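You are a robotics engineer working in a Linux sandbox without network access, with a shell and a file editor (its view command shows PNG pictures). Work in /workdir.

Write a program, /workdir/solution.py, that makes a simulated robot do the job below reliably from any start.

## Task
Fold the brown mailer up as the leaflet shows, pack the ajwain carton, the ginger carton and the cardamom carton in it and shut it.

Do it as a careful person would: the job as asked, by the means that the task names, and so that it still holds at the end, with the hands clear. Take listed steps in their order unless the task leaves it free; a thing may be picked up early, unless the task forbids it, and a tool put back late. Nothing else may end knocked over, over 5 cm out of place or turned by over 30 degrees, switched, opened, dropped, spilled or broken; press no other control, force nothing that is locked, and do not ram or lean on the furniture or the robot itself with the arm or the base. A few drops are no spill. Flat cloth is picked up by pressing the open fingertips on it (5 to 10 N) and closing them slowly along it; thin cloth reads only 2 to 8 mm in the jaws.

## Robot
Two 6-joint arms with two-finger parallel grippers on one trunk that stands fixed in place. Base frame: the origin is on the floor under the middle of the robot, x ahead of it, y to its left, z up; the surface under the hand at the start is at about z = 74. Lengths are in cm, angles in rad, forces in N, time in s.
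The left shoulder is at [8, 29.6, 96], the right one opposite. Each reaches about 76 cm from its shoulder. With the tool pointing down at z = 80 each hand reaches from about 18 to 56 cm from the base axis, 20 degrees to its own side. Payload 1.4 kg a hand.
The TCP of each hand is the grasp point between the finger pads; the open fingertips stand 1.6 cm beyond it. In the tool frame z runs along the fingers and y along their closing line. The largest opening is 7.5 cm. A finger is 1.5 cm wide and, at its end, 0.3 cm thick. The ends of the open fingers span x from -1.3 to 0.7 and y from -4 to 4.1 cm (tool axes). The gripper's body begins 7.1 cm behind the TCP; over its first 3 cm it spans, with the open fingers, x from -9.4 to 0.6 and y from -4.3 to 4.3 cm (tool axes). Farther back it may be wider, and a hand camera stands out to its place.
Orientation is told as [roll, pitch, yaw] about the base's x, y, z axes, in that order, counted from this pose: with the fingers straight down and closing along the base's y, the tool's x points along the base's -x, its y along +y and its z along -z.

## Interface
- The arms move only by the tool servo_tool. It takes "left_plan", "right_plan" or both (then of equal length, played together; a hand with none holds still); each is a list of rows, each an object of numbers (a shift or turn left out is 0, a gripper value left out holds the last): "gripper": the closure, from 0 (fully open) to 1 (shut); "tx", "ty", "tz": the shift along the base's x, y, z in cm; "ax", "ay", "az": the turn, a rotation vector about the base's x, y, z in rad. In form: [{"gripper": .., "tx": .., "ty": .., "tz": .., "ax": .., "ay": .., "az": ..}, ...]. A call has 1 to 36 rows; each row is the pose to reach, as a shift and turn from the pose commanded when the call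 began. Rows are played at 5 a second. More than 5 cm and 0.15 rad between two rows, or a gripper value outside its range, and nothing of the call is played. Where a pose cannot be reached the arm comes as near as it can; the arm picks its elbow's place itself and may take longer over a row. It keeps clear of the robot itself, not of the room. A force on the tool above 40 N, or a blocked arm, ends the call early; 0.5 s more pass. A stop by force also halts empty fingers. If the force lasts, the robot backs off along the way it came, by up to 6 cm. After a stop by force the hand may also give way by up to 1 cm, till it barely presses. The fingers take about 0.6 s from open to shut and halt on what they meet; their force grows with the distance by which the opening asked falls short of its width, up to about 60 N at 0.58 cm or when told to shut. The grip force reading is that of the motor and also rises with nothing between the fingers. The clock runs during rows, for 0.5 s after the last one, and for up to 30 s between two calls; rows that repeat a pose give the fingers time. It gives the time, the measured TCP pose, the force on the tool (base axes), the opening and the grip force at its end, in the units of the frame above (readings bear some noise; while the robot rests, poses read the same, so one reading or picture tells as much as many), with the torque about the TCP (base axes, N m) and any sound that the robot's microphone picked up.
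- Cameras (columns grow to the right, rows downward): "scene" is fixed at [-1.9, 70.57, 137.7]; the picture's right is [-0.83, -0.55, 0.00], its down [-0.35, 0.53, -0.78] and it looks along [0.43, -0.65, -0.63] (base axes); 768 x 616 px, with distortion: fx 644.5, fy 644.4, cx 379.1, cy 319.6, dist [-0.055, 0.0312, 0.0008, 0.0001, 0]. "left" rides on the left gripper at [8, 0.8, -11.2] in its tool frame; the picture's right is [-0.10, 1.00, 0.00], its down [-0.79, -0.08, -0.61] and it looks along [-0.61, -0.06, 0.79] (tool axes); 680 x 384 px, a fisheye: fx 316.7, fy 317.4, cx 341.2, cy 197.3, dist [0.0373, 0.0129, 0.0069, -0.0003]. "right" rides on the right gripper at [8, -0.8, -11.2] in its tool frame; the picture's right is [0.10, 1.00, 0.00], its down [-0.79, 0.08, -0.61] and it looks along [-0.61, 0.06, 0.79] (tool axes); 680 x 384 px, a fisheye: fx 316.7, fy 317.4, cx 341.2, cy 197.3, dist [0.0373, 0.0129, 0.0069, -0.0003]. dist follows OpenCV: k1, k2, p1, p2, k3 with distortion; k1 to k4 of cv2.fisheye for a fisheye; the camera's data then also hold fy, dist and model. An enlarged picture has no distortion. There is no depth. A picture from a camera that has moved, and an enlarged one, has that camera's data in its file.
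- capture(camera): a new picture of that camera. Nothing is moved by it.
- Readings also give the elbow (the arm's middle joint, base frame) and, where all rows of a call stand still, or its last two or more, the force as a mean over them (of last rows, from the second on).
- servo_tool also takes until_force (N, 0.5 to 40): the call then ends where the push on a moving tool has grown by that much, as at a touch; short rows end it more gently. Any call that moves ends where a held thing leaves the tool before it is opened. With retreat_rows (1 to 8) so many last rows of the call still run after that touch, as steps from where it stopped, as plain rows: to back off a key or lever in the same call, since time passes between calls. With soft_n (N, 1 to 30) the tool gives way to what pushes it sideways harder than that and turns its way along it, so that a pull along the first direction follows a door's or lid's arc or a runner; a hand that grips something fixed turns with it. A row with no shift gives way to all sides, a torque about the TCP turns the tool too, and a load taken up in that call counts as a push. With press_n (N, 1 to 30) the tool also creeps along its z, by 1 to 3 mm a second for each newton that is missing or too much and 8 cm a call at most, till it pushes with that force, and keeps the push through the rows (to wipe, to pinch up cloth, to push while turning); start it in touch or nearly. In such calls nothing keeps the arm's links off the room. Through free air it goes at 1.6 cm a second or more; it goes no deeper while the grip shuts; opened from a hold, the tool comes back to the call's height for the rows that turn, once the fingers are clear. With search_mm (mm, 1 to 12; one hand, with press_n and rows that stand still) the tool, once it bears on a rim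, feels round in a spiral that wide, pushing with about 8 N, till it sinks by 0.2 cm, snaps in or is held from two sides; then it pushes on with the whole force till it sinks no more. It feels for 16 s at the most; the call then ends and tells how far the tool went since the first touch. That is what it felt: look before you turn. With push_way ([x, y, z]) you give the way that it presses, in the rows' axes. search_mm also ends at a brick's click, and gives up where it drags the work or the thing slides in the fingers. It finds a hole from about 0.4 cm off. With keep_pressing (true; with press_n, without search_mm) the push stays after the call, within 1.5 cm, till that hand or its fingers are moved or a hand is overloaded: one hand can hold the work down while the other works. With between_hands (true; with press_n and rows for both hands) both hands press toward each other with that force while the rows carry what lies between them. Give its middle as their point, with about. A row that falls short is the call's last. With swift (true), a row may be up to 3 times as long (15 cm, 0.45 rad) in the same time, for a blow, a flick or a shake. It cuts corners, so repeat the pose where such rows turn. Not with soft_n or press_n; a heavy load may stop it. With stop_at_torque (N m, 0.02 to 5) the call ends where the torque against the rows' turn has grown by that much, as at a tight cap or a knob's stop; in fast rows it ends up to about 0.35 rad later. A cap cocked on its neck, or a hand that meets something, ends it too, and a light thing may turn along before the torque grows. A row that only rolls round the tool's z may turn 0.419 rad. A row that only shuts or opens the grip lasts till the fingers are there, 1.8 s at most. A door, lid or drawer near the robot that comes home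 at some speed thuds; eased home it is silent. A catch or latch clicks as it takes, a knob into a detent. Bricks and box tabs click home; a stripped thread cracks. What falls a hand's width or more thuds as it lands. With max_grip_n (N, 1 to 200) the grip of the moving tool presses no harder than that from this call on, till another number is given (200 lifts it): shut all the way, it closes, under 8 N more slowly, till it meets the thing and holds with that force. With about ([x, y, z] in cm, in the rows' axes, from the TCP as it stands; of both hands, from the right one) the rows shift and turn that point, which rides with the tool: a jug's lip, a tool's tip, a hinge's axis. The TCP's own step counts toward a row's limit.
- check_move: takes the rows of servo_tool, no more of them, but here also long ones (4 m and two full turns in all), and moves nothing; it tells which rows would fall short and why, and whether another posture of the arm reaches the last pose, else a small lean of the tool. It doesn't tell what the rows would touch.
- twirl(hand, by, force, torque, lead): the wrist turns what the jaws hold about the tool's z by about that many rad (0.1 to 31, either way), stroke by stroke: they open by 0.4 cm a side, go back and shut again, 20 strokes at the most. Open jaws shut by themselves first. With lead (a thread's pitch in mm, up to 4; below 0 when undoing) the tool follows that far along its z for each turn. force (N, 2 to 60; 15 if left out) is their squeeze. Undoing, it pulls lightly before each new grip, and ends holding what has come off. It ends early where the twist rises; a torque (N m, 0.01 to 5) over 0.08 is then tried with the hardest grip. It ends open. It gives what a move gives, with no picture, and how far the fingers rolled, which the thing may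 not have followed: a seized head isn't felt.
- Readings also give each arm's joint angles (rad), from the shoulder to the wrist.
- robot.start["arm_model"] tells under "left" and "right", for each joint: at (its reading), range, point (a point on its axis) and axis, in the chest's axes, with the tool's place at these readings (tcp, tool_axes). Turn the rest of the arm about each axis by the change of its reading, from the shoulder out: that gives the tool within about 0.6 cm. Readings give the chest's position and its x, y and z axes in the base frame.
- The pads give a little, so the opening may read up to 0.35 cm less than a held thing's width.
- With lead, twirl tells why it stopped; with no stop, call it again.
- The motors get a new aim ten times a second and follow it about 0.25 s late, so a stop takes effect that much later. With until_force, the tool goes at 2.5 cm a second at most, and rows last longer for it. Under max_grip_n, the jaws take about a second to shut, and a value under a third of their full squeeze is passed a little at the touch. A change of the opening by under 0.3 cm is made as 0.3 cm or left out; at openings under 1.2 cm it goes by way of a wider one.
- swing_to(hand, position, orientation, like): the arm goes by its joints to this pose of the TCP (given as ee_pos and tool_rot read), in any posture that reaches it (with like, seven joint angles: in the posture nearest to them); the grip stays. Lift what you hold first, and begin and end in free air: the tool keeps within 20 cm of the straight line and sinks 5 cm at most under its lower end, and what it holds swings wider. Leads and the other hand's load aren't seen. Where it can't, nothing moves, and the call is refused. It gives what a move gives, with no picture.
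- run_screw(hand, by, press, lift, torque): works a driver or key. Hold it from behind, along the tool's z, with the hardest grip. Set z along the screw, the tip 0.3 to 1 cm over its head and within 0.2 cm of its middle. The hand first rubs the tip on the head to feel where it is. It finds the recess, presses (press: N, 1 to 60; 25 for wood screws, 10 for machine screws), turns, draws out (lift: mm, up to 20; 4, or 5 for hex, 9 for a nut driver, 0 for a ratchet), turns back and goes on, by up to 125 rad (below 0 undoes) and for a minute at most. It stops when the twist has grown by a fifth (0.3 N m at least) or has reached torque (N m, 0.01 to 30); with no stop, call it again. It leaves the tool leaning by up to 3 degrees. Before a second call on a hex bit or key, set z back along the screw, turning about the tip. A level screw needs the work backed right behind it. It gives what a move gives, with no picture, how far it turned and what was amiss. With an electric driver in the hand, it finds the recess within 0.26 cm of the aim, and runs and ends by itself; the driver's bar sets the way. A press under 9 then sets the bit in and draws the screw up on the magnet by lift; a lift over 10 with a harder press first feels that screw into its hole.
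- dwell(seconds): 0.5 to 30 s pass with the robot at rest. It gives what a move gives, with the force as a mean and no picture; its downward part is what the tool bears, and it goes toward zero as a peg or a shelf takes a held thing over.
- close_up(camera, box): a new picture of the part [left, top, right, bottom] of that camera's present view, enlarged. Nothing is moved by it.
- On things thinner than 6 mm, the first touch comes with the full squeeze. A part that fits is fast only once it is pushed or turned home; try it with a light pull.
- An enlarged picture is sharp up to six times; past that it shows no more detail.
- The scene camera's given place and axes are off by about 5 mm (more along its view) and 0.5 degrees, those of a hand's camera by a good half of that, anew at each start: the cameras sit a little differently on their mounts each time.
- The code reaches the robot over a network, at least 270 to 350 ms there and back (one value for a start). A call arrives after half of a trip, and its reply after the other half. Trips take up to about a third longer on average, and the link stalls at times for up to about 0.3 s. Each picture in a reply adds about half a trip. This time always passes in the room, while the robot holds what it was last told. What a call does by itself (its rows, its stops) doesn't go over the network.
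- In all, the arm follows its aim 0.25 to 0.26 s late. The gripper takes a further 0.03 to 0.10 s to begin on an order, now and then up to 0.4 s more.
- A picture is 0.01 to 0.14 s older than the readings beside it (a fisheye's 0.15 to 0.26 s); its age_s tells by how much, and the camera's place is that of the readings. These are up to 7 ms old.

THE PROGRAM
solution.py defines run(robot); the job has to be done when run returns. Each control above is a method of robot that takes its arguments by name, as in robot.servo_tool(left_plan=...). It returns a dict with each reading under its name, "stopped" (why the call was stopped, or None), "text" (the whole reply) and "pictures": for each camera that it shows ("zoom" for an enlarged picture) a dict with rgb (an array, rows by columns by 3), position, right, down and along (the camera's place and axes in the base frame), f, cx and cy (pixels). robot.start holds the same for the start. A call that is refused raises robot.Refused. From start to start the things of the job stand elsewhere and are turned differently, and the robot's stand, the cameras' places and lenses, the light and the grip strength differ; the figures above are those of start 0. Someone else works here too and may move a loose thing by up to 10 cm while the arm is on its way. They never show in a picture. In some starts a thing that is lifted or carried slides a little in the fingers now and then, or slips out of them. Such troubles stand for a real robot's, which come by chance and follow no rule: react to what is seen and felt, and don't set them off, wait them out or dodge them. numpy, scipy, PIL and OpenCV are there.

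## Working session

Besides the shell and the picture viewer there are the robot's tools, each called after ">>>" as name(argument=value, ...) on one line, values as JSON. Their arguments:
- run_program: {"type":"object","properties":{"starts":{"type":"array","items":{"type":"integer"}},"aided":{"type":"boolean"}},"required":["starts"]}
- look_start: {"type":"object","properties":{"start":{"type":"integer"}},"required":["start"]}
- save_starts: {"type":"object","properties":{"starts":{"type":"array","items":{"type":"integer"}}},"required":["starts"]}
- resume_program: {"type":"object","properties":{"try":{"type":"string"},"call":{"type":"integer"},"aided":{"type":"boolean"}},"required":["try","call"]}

Start 0 reads:
time: 0.0
left_ee_pos: [30.8, 25.0, 101.67]
left_tool_rot: [0.011, -0.007, 0.002]
left_contact_force: [-0.4, 0.4, -0.2]
left_moment: [0.05, 0.02, -0.01]
left_width: 7.5
left_finger_force: 0.2
left_joint angles: [0.176, 0.096, 0.0, 1.578, 1.463, 1.583, 0.176]
left_elbow: [10.4, 29.2, 122.32]
right_ee_pos: [28.7, -42.08, 98.78]
right_tool_rot: [-0.01, 0.009, 0.0]
right_contact_force: [1.0, 1.3, -0.2]
right_moment: [-0.03, -0.02, 0.02]
right_width: 7.5
right_finger_force: 0.2
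right_joint angles: [-0.414, 0.096, 0.0, 1.695, 1.353, 1.583, -0.414]
right_elbow: [10.2, -31.81, 122.29]
chest position: [0.0, 0.0, 96.0]
chest axes: [[1.0, 0.0004, 0.0], [-0.0004, 1.0, 0.0], [0.0, 0.0, 1.0]]
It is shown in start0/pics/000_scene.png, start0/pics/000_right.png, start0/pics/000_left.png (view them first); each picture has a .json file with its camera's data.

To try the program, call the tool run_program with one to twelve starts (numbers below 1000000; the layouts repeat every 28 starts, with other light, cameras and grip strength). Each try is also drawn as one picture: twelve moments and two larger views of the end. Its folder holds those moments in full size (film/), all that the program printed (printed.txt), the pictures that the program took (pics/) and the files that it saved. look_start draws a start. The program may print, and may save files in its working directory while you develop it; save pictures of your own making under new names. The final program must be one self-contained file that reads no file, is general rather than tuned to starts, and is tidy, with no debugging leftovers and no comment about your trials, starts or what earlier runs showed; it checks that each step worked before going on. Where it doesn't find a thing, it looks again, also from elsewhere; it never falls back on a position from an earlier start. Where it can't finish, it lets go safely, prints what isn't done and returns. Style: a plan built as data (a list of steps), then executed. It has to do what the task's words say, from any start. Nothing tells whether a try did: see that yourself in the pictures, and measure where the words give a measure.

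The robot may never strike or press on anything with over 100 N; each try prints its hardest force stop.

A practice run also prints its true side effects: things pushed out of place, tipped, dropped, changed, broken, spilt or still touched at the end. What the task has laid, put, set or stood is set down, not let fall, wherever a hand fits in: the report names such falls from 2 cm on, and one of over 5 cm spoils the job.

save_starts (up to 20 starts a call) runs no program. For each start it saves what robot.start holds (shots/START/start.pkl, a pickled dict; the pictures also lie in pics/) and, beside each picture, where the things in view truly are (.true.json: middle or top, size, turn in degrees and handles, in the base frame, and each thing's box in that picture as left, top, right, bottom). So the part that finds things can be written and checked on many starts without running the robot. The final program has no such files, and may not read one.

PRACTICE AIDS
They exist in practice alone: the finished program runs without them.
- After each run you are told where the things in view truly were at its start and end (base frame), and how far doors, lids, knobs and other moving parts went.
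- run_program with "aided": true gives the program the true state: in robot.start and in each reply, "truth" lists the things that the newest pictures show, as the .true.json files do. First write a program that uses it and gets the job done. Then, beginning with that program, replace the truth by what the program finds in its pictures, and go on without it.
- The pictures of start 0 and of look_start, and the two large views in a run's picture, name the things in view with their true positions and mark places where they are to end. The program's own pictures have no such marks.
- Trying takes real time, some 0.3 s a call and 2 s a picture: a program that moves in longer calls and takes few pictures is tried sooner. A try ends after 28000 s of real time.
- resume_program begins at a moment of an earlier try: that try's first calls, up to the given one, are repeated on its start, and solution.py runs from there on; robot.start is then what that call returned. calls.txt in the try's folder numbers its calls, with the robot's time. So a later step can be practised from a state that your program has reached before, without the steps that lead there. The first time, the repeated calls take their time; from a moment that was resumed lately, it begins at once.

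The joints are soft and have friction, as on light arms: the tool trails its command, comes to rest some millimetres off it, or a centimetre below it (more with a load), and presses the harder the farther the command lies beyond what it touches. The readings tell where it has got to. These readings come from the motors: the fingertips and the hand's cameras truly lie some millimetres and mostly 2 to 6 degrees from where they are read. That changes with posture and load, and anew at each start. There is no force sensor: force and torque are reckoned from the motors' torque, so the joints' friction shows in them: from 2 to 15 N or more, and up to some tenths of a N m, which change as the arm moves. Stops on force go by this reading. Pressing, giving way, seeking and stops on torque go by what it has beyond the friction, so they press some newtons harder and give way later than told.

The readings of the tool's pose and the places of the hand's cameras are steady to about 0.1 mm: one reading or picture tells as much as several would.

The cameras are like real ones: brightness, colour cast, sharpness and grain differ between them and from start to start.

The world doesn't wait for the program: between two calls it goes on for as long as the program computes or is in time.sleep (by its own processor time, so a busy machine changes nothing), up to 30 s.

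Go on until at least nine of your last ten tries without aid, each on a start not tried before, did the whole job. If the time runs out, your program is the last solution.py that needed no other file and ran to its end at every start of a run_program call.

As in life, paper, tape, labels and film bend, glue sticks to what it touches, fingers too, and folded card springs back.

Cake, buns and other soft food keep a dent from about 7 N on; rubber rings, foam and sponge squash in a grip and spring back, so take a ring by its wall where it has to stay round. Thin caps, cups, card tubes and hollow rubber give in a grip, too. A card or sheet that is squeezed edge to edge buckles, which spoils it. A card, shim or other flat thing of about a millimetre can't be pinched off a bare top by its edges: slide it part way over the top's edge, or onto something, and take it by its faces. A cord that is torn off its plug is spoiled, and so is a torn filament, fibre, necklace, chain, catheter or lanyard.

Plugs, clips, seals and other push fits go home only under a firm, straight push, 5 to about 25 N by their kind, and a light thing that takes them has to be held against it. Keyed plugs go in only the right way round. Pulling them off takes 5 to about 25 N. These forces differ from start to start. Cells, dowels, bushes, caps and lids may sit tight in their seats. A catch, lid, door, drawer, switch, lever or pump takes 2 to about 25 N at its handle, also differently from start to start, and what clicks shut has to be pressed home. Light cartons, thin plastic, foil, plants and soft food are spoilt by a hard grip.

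```bash
cd /workdir; ls -laR . | head -50; cat start0/pics/*.json; nproc; free -g; python3 -c "import sys,cv2,numpy,scipy;print(sys.version,cv2.__version__,numpy.__version__,scipy.__version__)"
```

```text
.:
total 16
drwxr-xr-x  4 agent agent 4096 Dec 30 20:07 .
drwxr-xr-x 22 root  root  4096 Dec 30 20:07 ..
drwxr-xr-x  2 agent agent 4096 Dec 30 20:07 pics
drwxr-xr-x  3 agent agent 4096 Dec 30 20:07 start0

./pics:
total 8
drwxr-xr-x 2 agent agent 4096 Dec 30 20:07 .
drwxr-xr-x 4 agent agent 4096 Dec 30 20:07 ..

./start0:
total 12
drwxr-xr-x 3 agent agent 4096 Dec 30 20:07 .
drwxr-xr-x 4 agent agent 4096 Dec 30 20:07 ..
drwxr-xr-x 2 agent agent 4096 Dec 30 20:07 pics

./start0/pics:
total 1264
drwxr-xr-x 2 agent agent   4096 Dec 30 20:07 .
drwxr-xr-x 3 agent agent   4096 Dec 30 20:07 ..
-rw-r--r-- 1 agent agent    273 Jan  1  1970 000_left.json
-rw-r--r-- 1 agent agent 336800 Jan  1  1970 000_left.png
-rw-r--r-- 1 agent agent    272 Jan  1  1970 000_right.json
-rw-r--r-- 1 agent agent 367967 Jan  1  1970 000_right.png
-rw-r--r-- 1 agent agent    272 Jan  1  1970 000_scene.json
-rw-r--r-- 1 agent agent 564650 Jan  1  1970 000_scene.png
{"position": [22.73, 25.61, 112.78], "right": [0.0969, 0.9953, 0.0115], "down": [0.7829, -0.0833, 0.6165], "along": [0.6145, -0.0508, -0.7873], "f": 316.7, "cx": 341.2, "cy": 197.3, "fy": 317.4, "dist": [0.0373, 0.0129, 0.0069, -0.0003], "model": "fisheye", "age_s": 0.227}{"position": [20.73, -42.65, 109.89], "right": [-0.0974, 0.9952, -0.0091], "down": [0.7917, 0.083, 0.6051], "along": [0.6029, 0.0518, -0.7961], "f": 316.7, "cx": 341.2, "cy": 197.3, "fy": 317.4, "dist": [0.0373, 0.0129, 0.0069, -0.0003], "model": "fisheye", "age_s": 0.19}{"position": [-1.9, 70.57, 137.7], "right": [-0.8339, -0.5519, 0.0], "down": [-0.3475, 0.5251, -0.7768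], "along": [0.4287, -0.6478, -0.6297], "f": 644.5, "cx": 379.1, "cy": 319.6, "fy": 644.4, "dist": [-0.055, 0.0312, 0.0008, 0.0001, 0], "model": "radial", "age_s": 0.048}2
               total        used        free      shared  buff/cache   available
Mem:               3           0           3           0           0           3
Swap:              0           0           0
3.13.15 (main, Aug  5 2026, 12:25:43) [GCC 15.3.0] 4.12.0 2.3.5 1.16.1
```

View /workdir/start0/pics/000_scene.png

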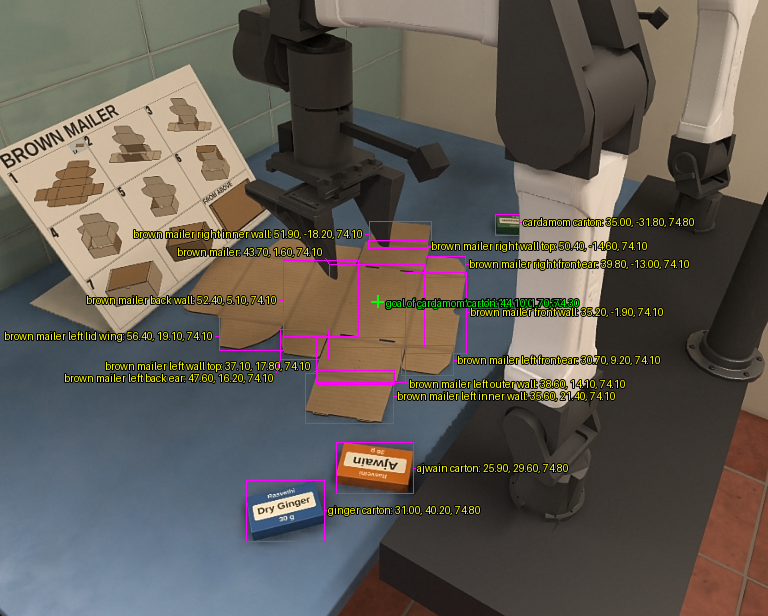

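View /workdir/start0/pics/000_left.png

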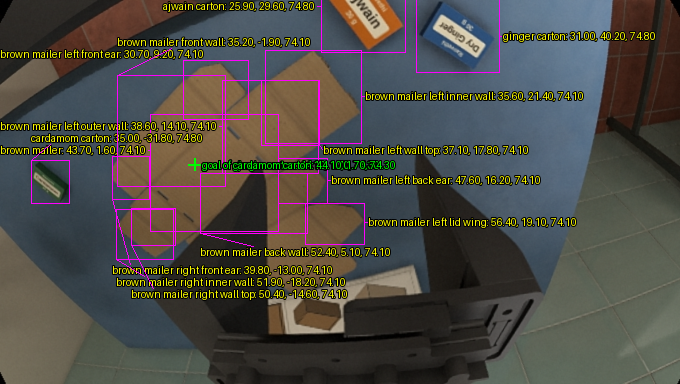

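View /workdir/start0/pics/000_right.png

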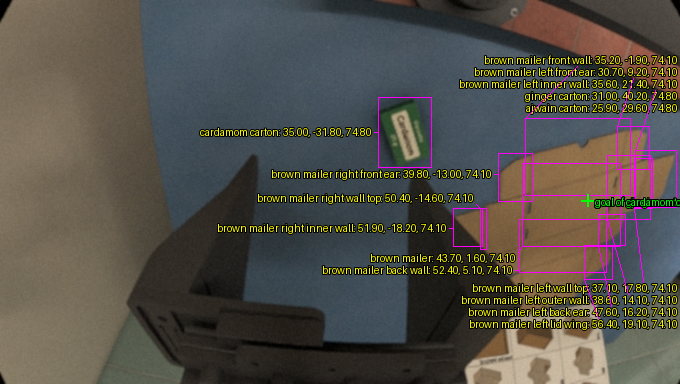

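>>> save_starts(starts=[0,1,2,3,4,5,6,7,8,9,10,11,12,13,14,15,16,17,18,19])

```text
shots/0: start.pkl, pics/000_scene.true.json, pics/000_right.true.json, pics/000_left.true.json
shots/1: start.pkl, pics/000_scene.true.json, pics/000_right.true.json, pics/000_left.true.json
shots/2: start.pkl, pics/000_scene.true.json, pics/000_right.true.json, pics/000_left.true.json
shots/3: start.pkl, pics/000_scene.true.json, pics/000_right.true.json, pics/000_left.true.json
shots/4: start.pkl, pics/000_scene.true.json, pics/000_right.true.json, pics/000_left.true.json
shots/5: start.pkl, pics/000_scene.true.json, pics/000_right.true.json, pics/000_left.true.json
shots/6: start.pkl, pics/000_scene.true.json, pics/000_right.true.json, pics/000_left.true.json
shots/7: start.pkl, pics/000_scene.true.json, pics/000_right.true.json, pics/000_left.true.json
shots/8: start.pkl, pics/000_scene.true.json, pics/000_right.true.json, pics/000_left.true.json
shots/9: start.pkl, pics/000_scene.true.json, pics/000_right.true.json, pics/000_left.true.json
shots/10: start.pkl, pics/000_scene.true.json, pics/000_right.true.json, pics/000_left.true.json
shots/11: start.pkl, pics/000_scene.true.json, pics/000_right.true.json, pics/000_left.true.json
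shots/12: start.pkl, pics/000_scene.true.json, pics/000_right.true.json, pics/000_left.true.json
shots/13: start.pkl, pics/000_scene.true.json, pics/000_right.true.json, pics/000_left.true.json
shots/14: start.pkl, pics/000_scene.true.json, pics/000_right.true.json, pics/000_left.true.json
shots/15: start.pkl, pics/000_scene.true.json, pics/000_right.true.json, pics/000_left.true.json
shots/16: start.pkl, pics/000_scene.true.json, pics/000_right.true.json, pics/000_left.true.json
shots/17: start.pkl, pics/000_scene.true.json, pics/000_right.true.json, pics/000_left.true.json
shots/18: start.pkl, pics/000_scene.true.json, pics/000_right.true.json, pics/000_left.true.json
shots/19: start.pkl, pics/000_scene.true.json, pics/000_right.true.json, pics/000_left.true.json
```

>>> save_starts(starts=[20,21,22,23,24,25,26,27])

```text
shots/20: start.pkl, pics/000_scene.true.json, pics/000_right.true.json, pics/000_left.true.json
shots/21: start.pkl, pics/000_scene.true.json, pics/000_right.true.json, pics/000_left.true.json
shots/22: start.pkl, pics/000_scene.true.json, pics/000_right.true.json, pics/000_left.true.json
shots/23: start.pkl, pics/000_scene.true.json, pics/000_right.true.json, pics/000_left.true.json
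shots/24: start.pkl, pics/000_scene.true.json, pics/000_right.true.json, pics/000_left.true.json
shots/25: start.pkl, pics/000_scene.true.json, pics/000_right.true.json, pics/000_left.true.json
shots/26: start.pkl, pics/000_scene.true.json, pics/000_right.true.json, pics/000_left.true.json
shots/27: start.pkl, pics/000_scene.true.json, pics/000_right.true.json, pics/000_left.true.json
```

```bash
cd /workdir; ls -la shots/0 shots/0/pics; cat shots/0/pics/000_scene.true.json; echo; python3 -c "
import pickle
d=pickle.load(open('shots/0/start.pkl','rb'))
for k,v in d.items():
    if k=='pictures':
        for c,p in v.items(): print(c,{a:(b if a!='rgb' else b.shape) for a,b in p.items()})
    else: print(k,':',v)
"
```

```text
shots/0:
total 2936
drwxr-xr-x  3 agent agent    4096 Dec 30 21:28 .
drwxr-xr-x 30 agent agent    4096 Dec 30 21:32 ..
drwxr-xr-x  2 agent agent    4096 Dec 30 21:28 pics
-rw-r--r--  1 agent agent 2990920 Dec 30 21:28 start.pkl

shots/0/pics:
total 1252
drwxr-xr-x 2 agent agent   4096 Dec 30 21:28 .
drwxr-xr-x 3 agent agent   4096 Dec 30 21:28 ..
-rw-r--r-- 1 agent agent    273 Jan  1  1970 000_left.json
-rw-r--r-- 1 agent agent 319927 Jan  1  1970 000_left.png
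-rw-r--r-- 1 agent agent   3308 Jan  1  1970 000_left.true.json
-rw-r--r-- 1 agent agent    272 Jan  1  1970 000_right.json
-rw-r--r-- 1 agent agent 359004 Jan  1  1970 000_right.png
-rw-r--r-- 1 agent agent   3317 Jan  1  1970 000_right.true.json
-rw-r--r-- 1 agent agent    272 Jan  1  1970 000_scene.json
-rw-r--r-- 1 agent agent 562849 Jan  1  1970 000_scene.png
-rw-r--r-- 1 agent agent   3318 Jan  1  1970 000_scene.true.json
{"time_s": 0.0, "things": [{"name": "brown mailer", "centre": [43.7, 1.6, 74.1], "size": [19.6, 11.3, 0.3], "yaw": -68.0, "tilt": 0, "foot_top_z": [74.0, 74.3], "box": [329, 264, 424, 347]}, {"name": "ajwain carton", "centre": [25.9, 29.6, 74.8], "size": [8.5, 5.0, 1.7], "yaw": 24.0, "tilt": 0, "foot_top_z": [74.0, 75.7], "box": [336, 442, 413, 493]}, {"name": "brown mailer inside", "top": [44.1, 1.7, 74.3], "size": [15.2, 8.6], "yaw": -68.0}, {"name": "ginger carton", "centre": [31.0, 40.2, 74.8], "size": [8.0, 4.8, 1.7], "yaw": -130.0, "tilt": 0, "foot_top_z": [74.0, 75.7], "box": [246, 480, 324, 541]}, {"name": "cardamom carton", "centre": [35.0, -31.8, 74.8], "size": [7.5, 4.5, 1.6], "yaw": 28.0, "tilt": 0, "foot_top_z": [74.0, 75.6], "box": [495, 214, 519, 235]}, {"name": "brown mailer left inner wall", "centre": [35.6, 21.4, 74.1], "handles": [[34.5, 24.0, 74.1]], "moves": "turns", "axis": [0.92, 0.38, 0.0], "pivot": [37.0, 18.1, 74.1], "now": 0.0, "shut_open": [90.0, 0.0], "box": [305, 373, 393, 423]}, {"name": "brown mailer left wall top", "centre": [37.1, 17.8, 74.1], "moves": "turns", "axis": [0.92, 0.38, 0.0], "pivot": [37.2, 17.4, 74.1], "now": 0.0, "shut_open": [90.0, 0.0], "box": [317, 370, 394, 384]}, {"name": "brown mailer left outer wall", "centre": [38.6, 14.1, 74.1], "moves": "turns", "axis": [0.92, 0.38, 0.0], "pivot": [40.0, 10.7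, 74.1], "now": -0.0, "shut_open": [90.0, 0.0], "box": [316, 337, 405, 382]}, {"name": "brown mailer left front ear", "centre": [30.7, 9.2, 74.1], "handles": [[30.3, 11.1, 74.1]], "moves": "turns", "axis": [0.92, 0.38, 0.0], "pivot": [31.5, 6.8, 74.1], "now": -0.0, "shut_open": [90.0, 0.0], "box": [401, 345, 453, 375]}, {"name": "brown mailer left back ear", "centre": [47.6, 16.2, 74.1], "handles": [[46.5, 17.8, 74.1]], "moves": "turns", "axis": [0.92, 0.38, 0.0], "pivot": [48.8, 13.9, 74.1], "now": 0.0, "shut_open": [90.0, 0.0], "box": [280, 329, 328, 359]}, {"name": "brown mailer left lid wing", "centre": [56.4, 19.1, 74.1], "handles": [[56.3, 22.2, 74.1]], "moves": "turns", "axis": [0.92, 0.38, 0.0], "pivot": [57.3, 16.6, 74.1], "now": 0.0, "shut_open": [90.0, 0.0], "box": [219, 317, 283, 350]}, {"name": "brown mailer front wall", "centre": [35.2, -1.9, 74.1], "moves": "turns", "axis": [-0.38, 0.92, 0.0], "pivot": [38.5, -0.6, 74.1], "now": 0.0, "shut_open": [90.0, 0.0], "box": [405, 272, 466, 353]}, {"name": "brown mailer right front ear", "centre": [39.8, -13.0, 74.1], "handles": [[40.9, -14.6, 74.1]], "moves": "turns", "axis": [-0.92, -0.38, 0.0], "pivot": [38.7, -10.8, 74.1], "now": -0.0, "shut_open": [90.0, 0.0], "box": [425, 256, 465, 277]}, {"name": "brown mailer back wall", "centre": [52.4, 5.1, 74.1], "moves": "turns", "axis": [0.38, -0.92, 0.0], "pivot": [49.0, 3.7, 74.1], "now": -0.0, "shut_open": [90.0, 0.0], "box": [283, 260, 358, 336]}, {"name": "brown mailer right inner wall", "centre": [51.9, -18.2, 74.1], "handles": [[53.0, -20.8, 74.1]], "moves": "turns", "axis": [-0.92, -0.38, 0.0], "pivot": [50.5, -14.9, 74.1], "now": 0.0, "shut_open": [90.0, 0.0], "box": [369, 221, 431, 247]}, {"name": "brown mailer right wall top", "centre": [50.4, -14.6, 74.1],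 "moves": "turns", "axis": [-0.92, -0.38, 0.0], "pivot": [50.3, -14.3, 74.1], "now": 0.0, "shut_open": [90.0, 0.0], "box": [368, 240, 427, 248]}]}
stopped : None
text : time: 0.0
left_ee_pos: [30.8, 25.0, 101.67]
left_tool_rot: [0.011, -0.007, 0.002]
left_contact_force: [-0.4, 0.4, -0.2]
left_moment: [0.05, 0.02, -0.01]
left_width: 7.5
left_finger_force: 0.2
left_joint angles: [0.176, 0.096, 0.0, 1.578, 1.463, 1.583, 0.176]
left_elbow: [10.4, 29.2, 122.32]
right_ee_pos: [28.7, -42.08, 98.78]
right_tool_rot: [-0.01, 0.009, 0.0]
right_contact_force: [1.0, 1.3, -0.2]
right_moment: [-0.03, -0.02, 0.02]
right_width: 7.5
right_finger_force: 0.2
right_joint angles: [-0.414, 0.096, 0.0, 1.695, 1.353, 1.583, -0.414]
right_elbow: [10.2, -31.81, 122.29]
chest position: [0.0, 0.0, 96.0]
chest axes: [[1.0, 0.0004, 0.0], [-0.0004, 1.0, 0.0], [0.0, 0.0, 1.0]]
time : 0.0
left_ee_pos : [30.8, 25.0, 101.67]
left_tool_rot : [0.011, -0.007, 0.002]
left_contact_force : [-0.4, 0.4, -0.2]
left_moment : [0.05, 0.02, -0.01]
left_width : 7.5
left_finger_force : 0.2
left_joint angles : [0.176, 0.096, 0.0, 1.578, 1.463, 1.583, 0.176]
left_elbow : [10.4, 29.2, 122.32]
right_ee_pos : [28.7, -42.08, 98.78]
right_tool_rot : [-0.01, 0.009, 0.0]
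right_contact_force : [1.0, 1.3, -0.2]
right_moment : [-0.03, -0.02, 0.02]
right_width : 7.5
right_finger_force : 0.2
right_joint angles : [-0.414, 0.096, 0.0, 1.695, 1.353, 1.583, -0.414]
right_elbow : [10.2, -31.81, 122.29]
chest position : [0.0, 0.0, 96.0]
chest axes : [[1.0, 0.0004, 0.0], [-0.0004, 1.0, 0.0], [0.0, 0.0, 1.0]]
scene {'position': array([ -1.9 ,  70.57, 137.7 ]), 'right': array([-0.8339, -0.5519,  0.    ]), 'down': array([-0.3475,  0.5251, -0.7768]), 'along': array([ 0.4287, -0.6478, -0.6297]), 'f': 644.5, 'cx': 379.1, 'cy': 319.6, 'fy': 644.4, 'dist': array([-0.055 ,  0.0312,  0.0008,  0.0001,  0.    ]), 'model': 'radial', 'age_s': 0.048, 'rgb': (616, 768, 3)}
right {'position': array([ 20.73, -42.65, 109.89]), 'right': array([-0.0974,  0.9952, -0.0091]), 'down': array([0.7917, 0.083 , 0.6051]), 'along': array([ 0.6029,  0.0518, -0.7961]), 'f': 316.7, 'cx': 341.2, 'cy': 197.3, 'fy': 317.4, 'dist': array([ 0.0373,  0.0129,  0.0069, -0.0003]), 'model': 'fisheye', 'age_s': 0.19, 'rgb': (384, 680, 3)}
left {'position': array([ 22.73,  25.61, 112.78]), 'right': array([0.0969, 0.9953, 0.0115]), 'down': array([ 0.7829, -0.0833,  0.6165]), 'along': array([ 0.6145, -0.0508, -0.7873]), 'f': 316.7, 'cx': 341.2, 'cy': 197.3, 'fy': 317.4, 'dist': array([ 0.0373,  0.0129,  0.0069, -0.0003]), 'model': 'fisheye', 'age_s': 0.227, 'rgb': (384, 680, 3)}
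arm_model : {'left': {'at': [0.17628, 0.09582, 0.0, 1.57865, 1.46311, 1.58232, 0.17698], 'range': [[-2.58309, 3.01942], [-1.53589, 2.05949], [0.0, 0.0], [0.03491, 3.05433], [-1.53589, 1.53589], [0.03491, 3.10669], [-2.05949, 2.05949]], 'point': [[6.0, 30.0, -4.09], [7.97, 29.65, 0.0], [7.97, 29.65, 0.0], [10.45, 29.2, 26.28], [35.05, 24.82, 29.72], [38.97, 24.12, 22.33], [35.11, 24.85, 18.79]], 'axis': [[0.0, 0.0, -1.0], [0.1754, 0.9845, 0.0], [0.0, 0.0, 0.0], [0.1754, 0.9845, 0.0], [0.1754, 0.9845, 0.0], [0.9845, -0.1754, 0.0042], [-0.0062, -0.0106, 0.9999]], 'slides': [False, False, False, False, False, False, False], 'tcp': [30.79, 24.99, 5.66], 'tool_axes': [[-1.0, -0.0006, -0.0062], [-0.0006, 0.9999, 0.0106], [0.0062, 0.0106, -0.9999]]}, 'right': {'at': [-0.41294, 0.09652, 0.0, 1.69541, 1.35333, 1.58354, -0.41294], 'range': [[-2.58309, 3.01942], [-1.53589, 2.05949], [0.0, 0.0], [0.03491, 3.05433], [-1.53589, 1.53589], [0.03491, 3.10669], [-2.05949, 2.05949]], 'point': [[6.0, -30.0, -4.09], [7.83, -30.8, 0.0], [7.83, -30.8, 0.0], [10.16, -31.82, 26.28], [33.26, -41.94, 26.76], [36.85, -43.52, 19.34], [33.21, -41.97, 15.83]], 'axis': [[0.0, 0.0, 1.0], [0.4013, 0.9159, 0.0], [0.0, 0.0, 0.0], [0.4013, 0.9159, 0.0], [0.4013, 0.9159, 0.0], [-0.9159, 0.4013, 0.0037], [-0.0085, -0.0102, -0.9999]], 'slides': [False, False, False, False, False, False, False], 'tcp': [28.7, -42.1, 2.77], 'tool_axes': [[-1.0, 0.0, 0.0085], [-0.0001, 0.9999, -0.0102], [-0.0085, -0.0102, -0.9999]]}}
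```

View /workdir/shots/0/pics/000_scene.png

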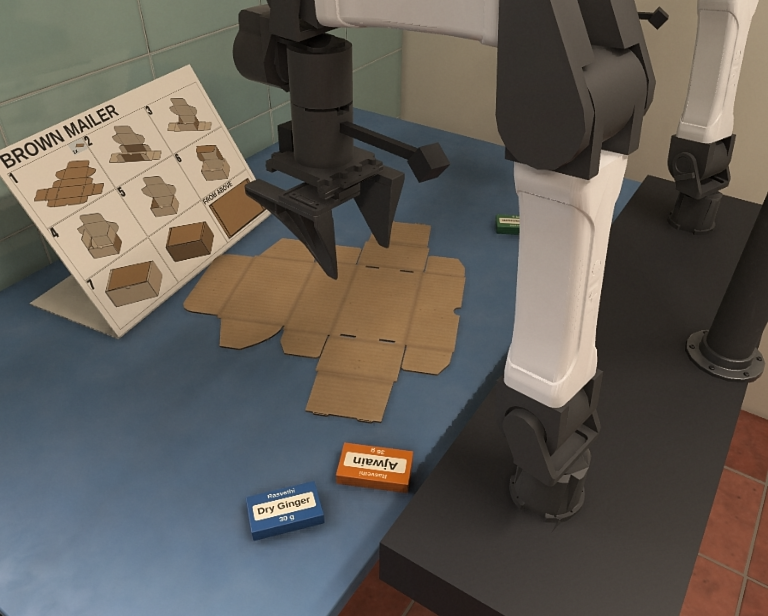

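```bash
cd /workdir; mkdir -p tmp; cat > tmp/mont.py <<'E'
import cv2,numpy as np,json,pickle
for k in range(2):
    ims=[]
    for s in range(k*14,k*14+14):
        im=cv2.imread(f'shots/{s}/pics/000_scene.png'); im=cv2.resize(im,(480,385),interpolation=cv2.INTER_AREA)
        cv2.putText(im,str(s),(5,25),0,0.9,(0,255,255),2); ims.append(im)
    while len(ims)<16: ims.append(ims[0]*0)
    cv2.imwrite(f'tmp/m{k}.jpg',np.vstack([np.hstack(ims[i*4:i*4+4]) for i in range(4)]))
for s in range(28):
    t={}
    for c in ['scene','left','right']:
        for x in json.load(open(f'shots/{s}/pics/000_{c}.true.json'))['things']: t[x['name']]=x
    d=pickle.load(open(f'shots/{s}/start.pkl','rb'))
    o=f'{s} '
    for n,x in t.items():
        if 'size' in x: o+=f"| {n[:6] if 'inside' not in n else 'in'} {x.get('centre',x.get('top'))} {x['size']} {x['yaw']} "
    print(o.replace(', ',','))
E
python3 tmp/mont.py
```

```text
0 | brown  [43.7,1.6,74.1] [19.6,11.3,0.3] -68.0 | ajwain [25.9,29.6,74.8] [8.5,5.0,1.7] 24.0 | in [44.1,1.7,74.3] [15.2,8.6] -68.0 | ginger [31.0,40.2,74.8] [8.0,4.8,1.7] -130.0 | cardam [35.0,-31.8,74.8] [7.5,4.5,1.6] 28.0 
1 | brown  [42.8,8.8,74.1] [19.6,11.3,0.3] 59.0 | ajwain [38.8,38.5,74.8] [8.5,5.0,1.7] -61.0 | in [42.4,9.0,74.3] [15.2,8.6] 59.0 | ginger [54.5,40.0,74.8] [8.0,4.8,1.7] 123.0 | cardam [48.8,-18.8,74.8] [7.5,4.5,1.6] 157.0 
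2 | brown  [45.2,12.0,74.1] [19.6,11.3,0.3] -80.0 | ajwain [50.9,43.2,74.8] [8.5,5.0,1.7] -30.0 | in [45.6,12.1,74.3] [15.2,8.6] -80.0 | ginger [64.2,38.0,74.8] [8.0,4.8,1.7] 135.0 | cardam [55.7,-37.6,74.8] [7.5,4.5,1.6] -46.0 
3 | brown  [30.5,4.5,74.1] [19.6,11.3,0.3] -116.0 | ajwain [24.9,31.0,74.8] [8.5,5.0,1.7] 170.0 | in [30.8,4.3,74.3] [15.2,8.6] -116.0 | ginger [33.1,44.8,74.8] [8.0,4.8,1.7] -22.0 | cardam [32.7,-19.2,74.8] [7.5,4.5,1.6] 129.0 
4 | brown  [45.7,2.5,74.1] [19.6,11.3,0.3] -133.0 | ajwain [41.1,31.4,74.8] [8.5,5.0,1.7] 73.0 | in [45.9,2.3,74.3] [15.2,8.6] -133.0 | ginger [66.1,34.0,74.8] [8.0,4.8,1.7] -157.0 | cardam [33.2,-29.0,74.8] [7.5,4.5,1.6] 112.0 
5 | brown  [40.6,1.7,74.1] [19.6,11.3,0.3] -111.0 | ajwain [35.4,27.9,74.8] [8.5,5.0,1.7] 58.0 | in [41.0,1.6,74.3] [15.2,8.6] -111.0 | ginger [48.4,36.1,74.8] [8.0,4.8,1.7] 94.0 | cardam [43.6,-29.1,74.8] [7.5,4.5,1.6] -123.0 
6 | brown  [27.5,-6.8,74.1] [19.6,11.3,0.3] -103.0 | ajwain [28.9,32.4,74.8] [8.5,5.0,1.7] -86.0 | in [27.9,-6.9,74.3] [15.2,8.6] -103.0 | ginger [57.2,11.3,74.8] [8.0,4.8,1.7] -139.0 | cardam [25.6,-42.3,74.8] [7.5,4.5,1.6] -148.0 
7 | brown  [31.0,-8.3,74.1] [19.6,11.3,0.3] -69.0 | ajwain [25.1,23.6,74.8] [8.5,5.0,1.7] -93.0 | in [31.4,-8.1,74.3] [15.2,8.6] -69.0 | ginger [47.1,31.1,74.8] [8.0,4.8,1.7] -130.0 | cardam [24.6,-34.7,74.8] [7.5,4.5,1.6] -76.0 
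8 | brown  [43.4,8.6,74.1] [19.6,11.3,0.3] -155.0 | ajwain [39.2,32.3,74.8] [8.5,5.0,1.7] -172.0 | in [43.5,8.2,74.3] [15.2,8.6] -155.0 | ginger [27.1,25.6,74.8] [8.0,4.8,1.7] -125.0 | cardam [46.1,-36.9,74.8] [7.5,4.5,1.6] -54.0 
9 | brown  [47.6,14.9,74.1] [19.6,11.3,0.3] -170.0 | ajwain [34.2,37.9,74.8] [8.5,5.0,1.7] -82.0 | in [47.6,14.6,74.3] [15.2,8.6] -170.0 | ginger [52.0,39.7,74.8] [8.0,4.8,1.7] 172.0 | cardam [52.2,-26.4,74.8] [7.5,4.5,1.6] 143.0 
10 | brown  [39.7,-3.9,74.1] [19.6,11.3,0.3] -90.0 | ajwain [54.0,22.6,74.8] [8.5,5.0,1.7] 70.0 | in [40.1,-3.9,74.3] [15.2,8.6] -90.0 | ginger [53.2,43.0,74.8] [8.0,4.8,1.7] -74.0 | cardam [31.2,-36.4,74.8] [7.5,4.5,1.6] -90.0 
11 | brown  [36.9,6.4,74.1] [19.6,11.3,0.3] -65.0 | ajwain [42.5,42.5,74.8] [8.5,5.0,1.7] -5.0 | in [37.3,6.5,74.3] [15.2,8.6] -65.0 | ginger [40.3,32.7,74.8] [8.0,4.8,1.7] -4.0 | cardam [37.3,-37.2,74.8] [7.5,4.5,1.6] 104.0 
12 | brown  [35.5,-16.6,74.1] [19.6,11.3,0.3] -45.0 | ajwain [37.2,27.9,74.8] [8.5,5.0,1.7] 44.0 | in [35.8,-16.3,74.3] [15.2,8.6] -45.0 | ginger [51.1,22.9,74.8] [8.0,4.8,1.7] -146.0 | cardam [37.5,-42.8,74.8] [7.5,4.5,1.6] 104.0 
13 | brown  [36.2,8.0,74.1] [19.6,11.3,0.3] 134.0 | ajwain [34.5,38.3,74.8] [8.5,5.0,1.7] -171.0 | in [36.0,7.7,74.3] [15.2,8.6] 134.0 | ginger [49.6,32.3,74.8] [8.0,4.8,1.7] -145.0 | cardam [47.7,-33.5,74.8] [7.5,4.5,1.6] 0.0 
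14 | brown  [36.5,-8.1,74.1] [19.6,11.3,0.3] -61.0 | ajwain [32.1,26.6,74.8] [8.5,5.0,1.7] 167.0 | in [36.9,-7.9,74.3] [15.2,8.6] -61.0 | ginger [57.3,28.3,74.8] [8.0,4.8,1.7] -66.0 | cardam [42.1,-36.9,74.8] [7.5,4.5,1.6] 128.0 
15 | brown  [43.4,12.4,74.1] [19.6,11.3,0.3] 48.0 | ajwain [32.1,44.7,74.8] [8.5,5.0,1.7] -98.0 | in [43.1,12.7,74.3] [15.2,8.6] 48.0 | ginger [41.9,47.8,74.8] [8.0,4.8,1.7] -37.0 | cardam [44.5,-16.1,74.8] [7.5,4.5,1.6] -113.0 
16 | brown  [46.5,-9.3,74.1] [19.6,11.3,0.3] 46.0 | ajwain [36.8,27.3,74.8] [8.5,5.0,1.7] -123.0 | in [46.2,-9.0,74.3] [15.2,8.6] 46.0 | ginger [55.0,27.6,74.8] [8.0,4.8,1.7] 41.0 | cardam [42.1,-45.9,74.8] [7.5,4.5,1.6] -150.0 
17 | brown  [42.5,-2.1,74.1] [19.6,11.3,0.3] -95.0 | ajwain [39.5,36.0,74.8] [8.5,5.0,1.7] -95.0 | in [42.9,-2.1,74.3] [15.2,8.6] -95.0 | ginger [57.6,39.5,74.8] [8.0,4.8,1.7] 38.0 | cardam [51.5,-37.9,74.8] [7.5,4.5,1.6] -41.0 
18 | brown  [33.2,0.0,74.1] [19.6,11.3,0.3] -112.0 | ajwain [57.1,18.7,74.8] [8.5,5.0,1.7] 146.0 | in [33.6,-0.2,74.3] [15.2,8.6] -112.0 | ginger [36.2,32.7,74.8] [8.0,4.8,1.7] 143.0 | cardam [42.6,-28.7,74.8] [7.5,4.5,1.6] 168.0 
19 | brown  [42.3,3.1,74.1] [19.6,11.3,0.3] -17.0 | ajwain [39.1,41.8,74.8] [8.5,5.0,1.7] 155.0 | in [42.4,3.5,74.3] [15.2,8.6] -17.0 | ginger [58.1,36.8,74.8] [8.0,4.8,1.7] 127.0 | cardam [41.8,-30.4,74.8] [7.5,4.5,1.6] -180.0 
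20 | brown  [42.6,3.2,74.1] [19.6,11.3,0.3] 80.0 | ajwain [27.3,44.2,74.8] [8.5,5.0,1.7] 95.0 | in [42.2,3.2,74.3] [15.2,8.6] 80.0 | ginger [47.0,36.0,74.8] [8.0,4.8,1.7] 40.0 | cardam [22.0,-18.2,74.8] [7.5,4.5,1.6] 54.0 
21 | brown  [44.2,-9.6,74.1] [19.6,11.3,0.3] -24.0 | ajwain [23.2,13.3,74.8] [8.5,5.0,1.7] 24.0 | in [44.4,-9.2,74.3] [15.2,8.6] -24.0 | ginger [25.4,33.5,74.8] [8.0,4.8,1.7] -61.0 | cardam [22.4,-41.4,74.8] [7.5,4.5,1.6] -121.0 
22 | brown  [39.7,2.4,74.1] [19.6,11.3,0.3] -138.0 | ajwain [28.1,27.5,74.8] [8.5,5.0,1.7] -50.0 | in [40.0,2.1,74.3] [15.2,8.6] -138.0 | ginger [45.0,30.8,74.8] [8.0,4.8,1.7] 22.0 | cardam [62.0,-30.4,74.8] [7.5,4.5,1.6] 51.0 
23 | brown  [43.7,-6.1,74.1] [19.6,11.3,0.3] -81.0 | ajwain [53.4,18.2,74.8] [8.5,5.0,1.7] 136.0 | in [44.1,-6.0,74.3] [15.2,8.6] -81.0 | ginger [44.7,37.7,74.8] [8.0,4.8,1.7] 56.0 | cardam [42.5,-41.9,74.8] [7.5,4.5,1.6] -119.0 
24 | brown  [46.0,8.2,74.1] [19.6,11.3,0.3] -48.0 | ajwain [44.4,49.8,74.8] [8.5,5.0,1.7] 76.0 | in [46.3,8.5,74.3] [15.2,8.6] -48.0 | ginger [54.8,42.7,74.8] [8.0,4.8,1.7] -143.0 | cardam [48.0,-16.8,74.8] [7.5,4.5,1.6] 147.0 
25 | brown  [41.3,16.7,74.1] [19.6,11.3,0.3] -145.0 | ajwain [27.0,41.6,74.8] [8.5,5.0,1.7] 64.0 | in [41.5,16.4,74.3] [15.2,8.6] -145.0 | ginger [46.3,41.7,74.8] [8.0,4.8,1.7] -140.0 | cardam [30.6,-21.5,74.8] [7.5,4.5,1.6] -80.0 
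26 | brown  [44.1,14.1,74.1] [19.6,11.3,0.3] 97.0 | ajwain [31.3,44.7,74.8] [8.5,5.0,1.7] -176.0 | in [43.7,14.0,74.3] [15.2,8.6] 97.0 | ginger [50.0,44.2,74.8] [8.0,4.8,1.7] 136.0 | cardam [45.5,-28.2,74.8] [7.5,4.5,1.6] -74.0 
27 | brown  [41.3,-10.1,74.1] [19.6,11.3,0.3] -107.0 | ajwain [37.7,19.1,74.8] [8.5,5.0,1.7] -127.0 | in [41.7,-10.2,74.3] [15.2,8.6] -107.0 | ginger [43.3,34.1,74.8] [8.0,4.8,1.7] 73.0 | cardam [43.7,-39.5,74.8] [7.5,4.5,1.6] 81.0 
```

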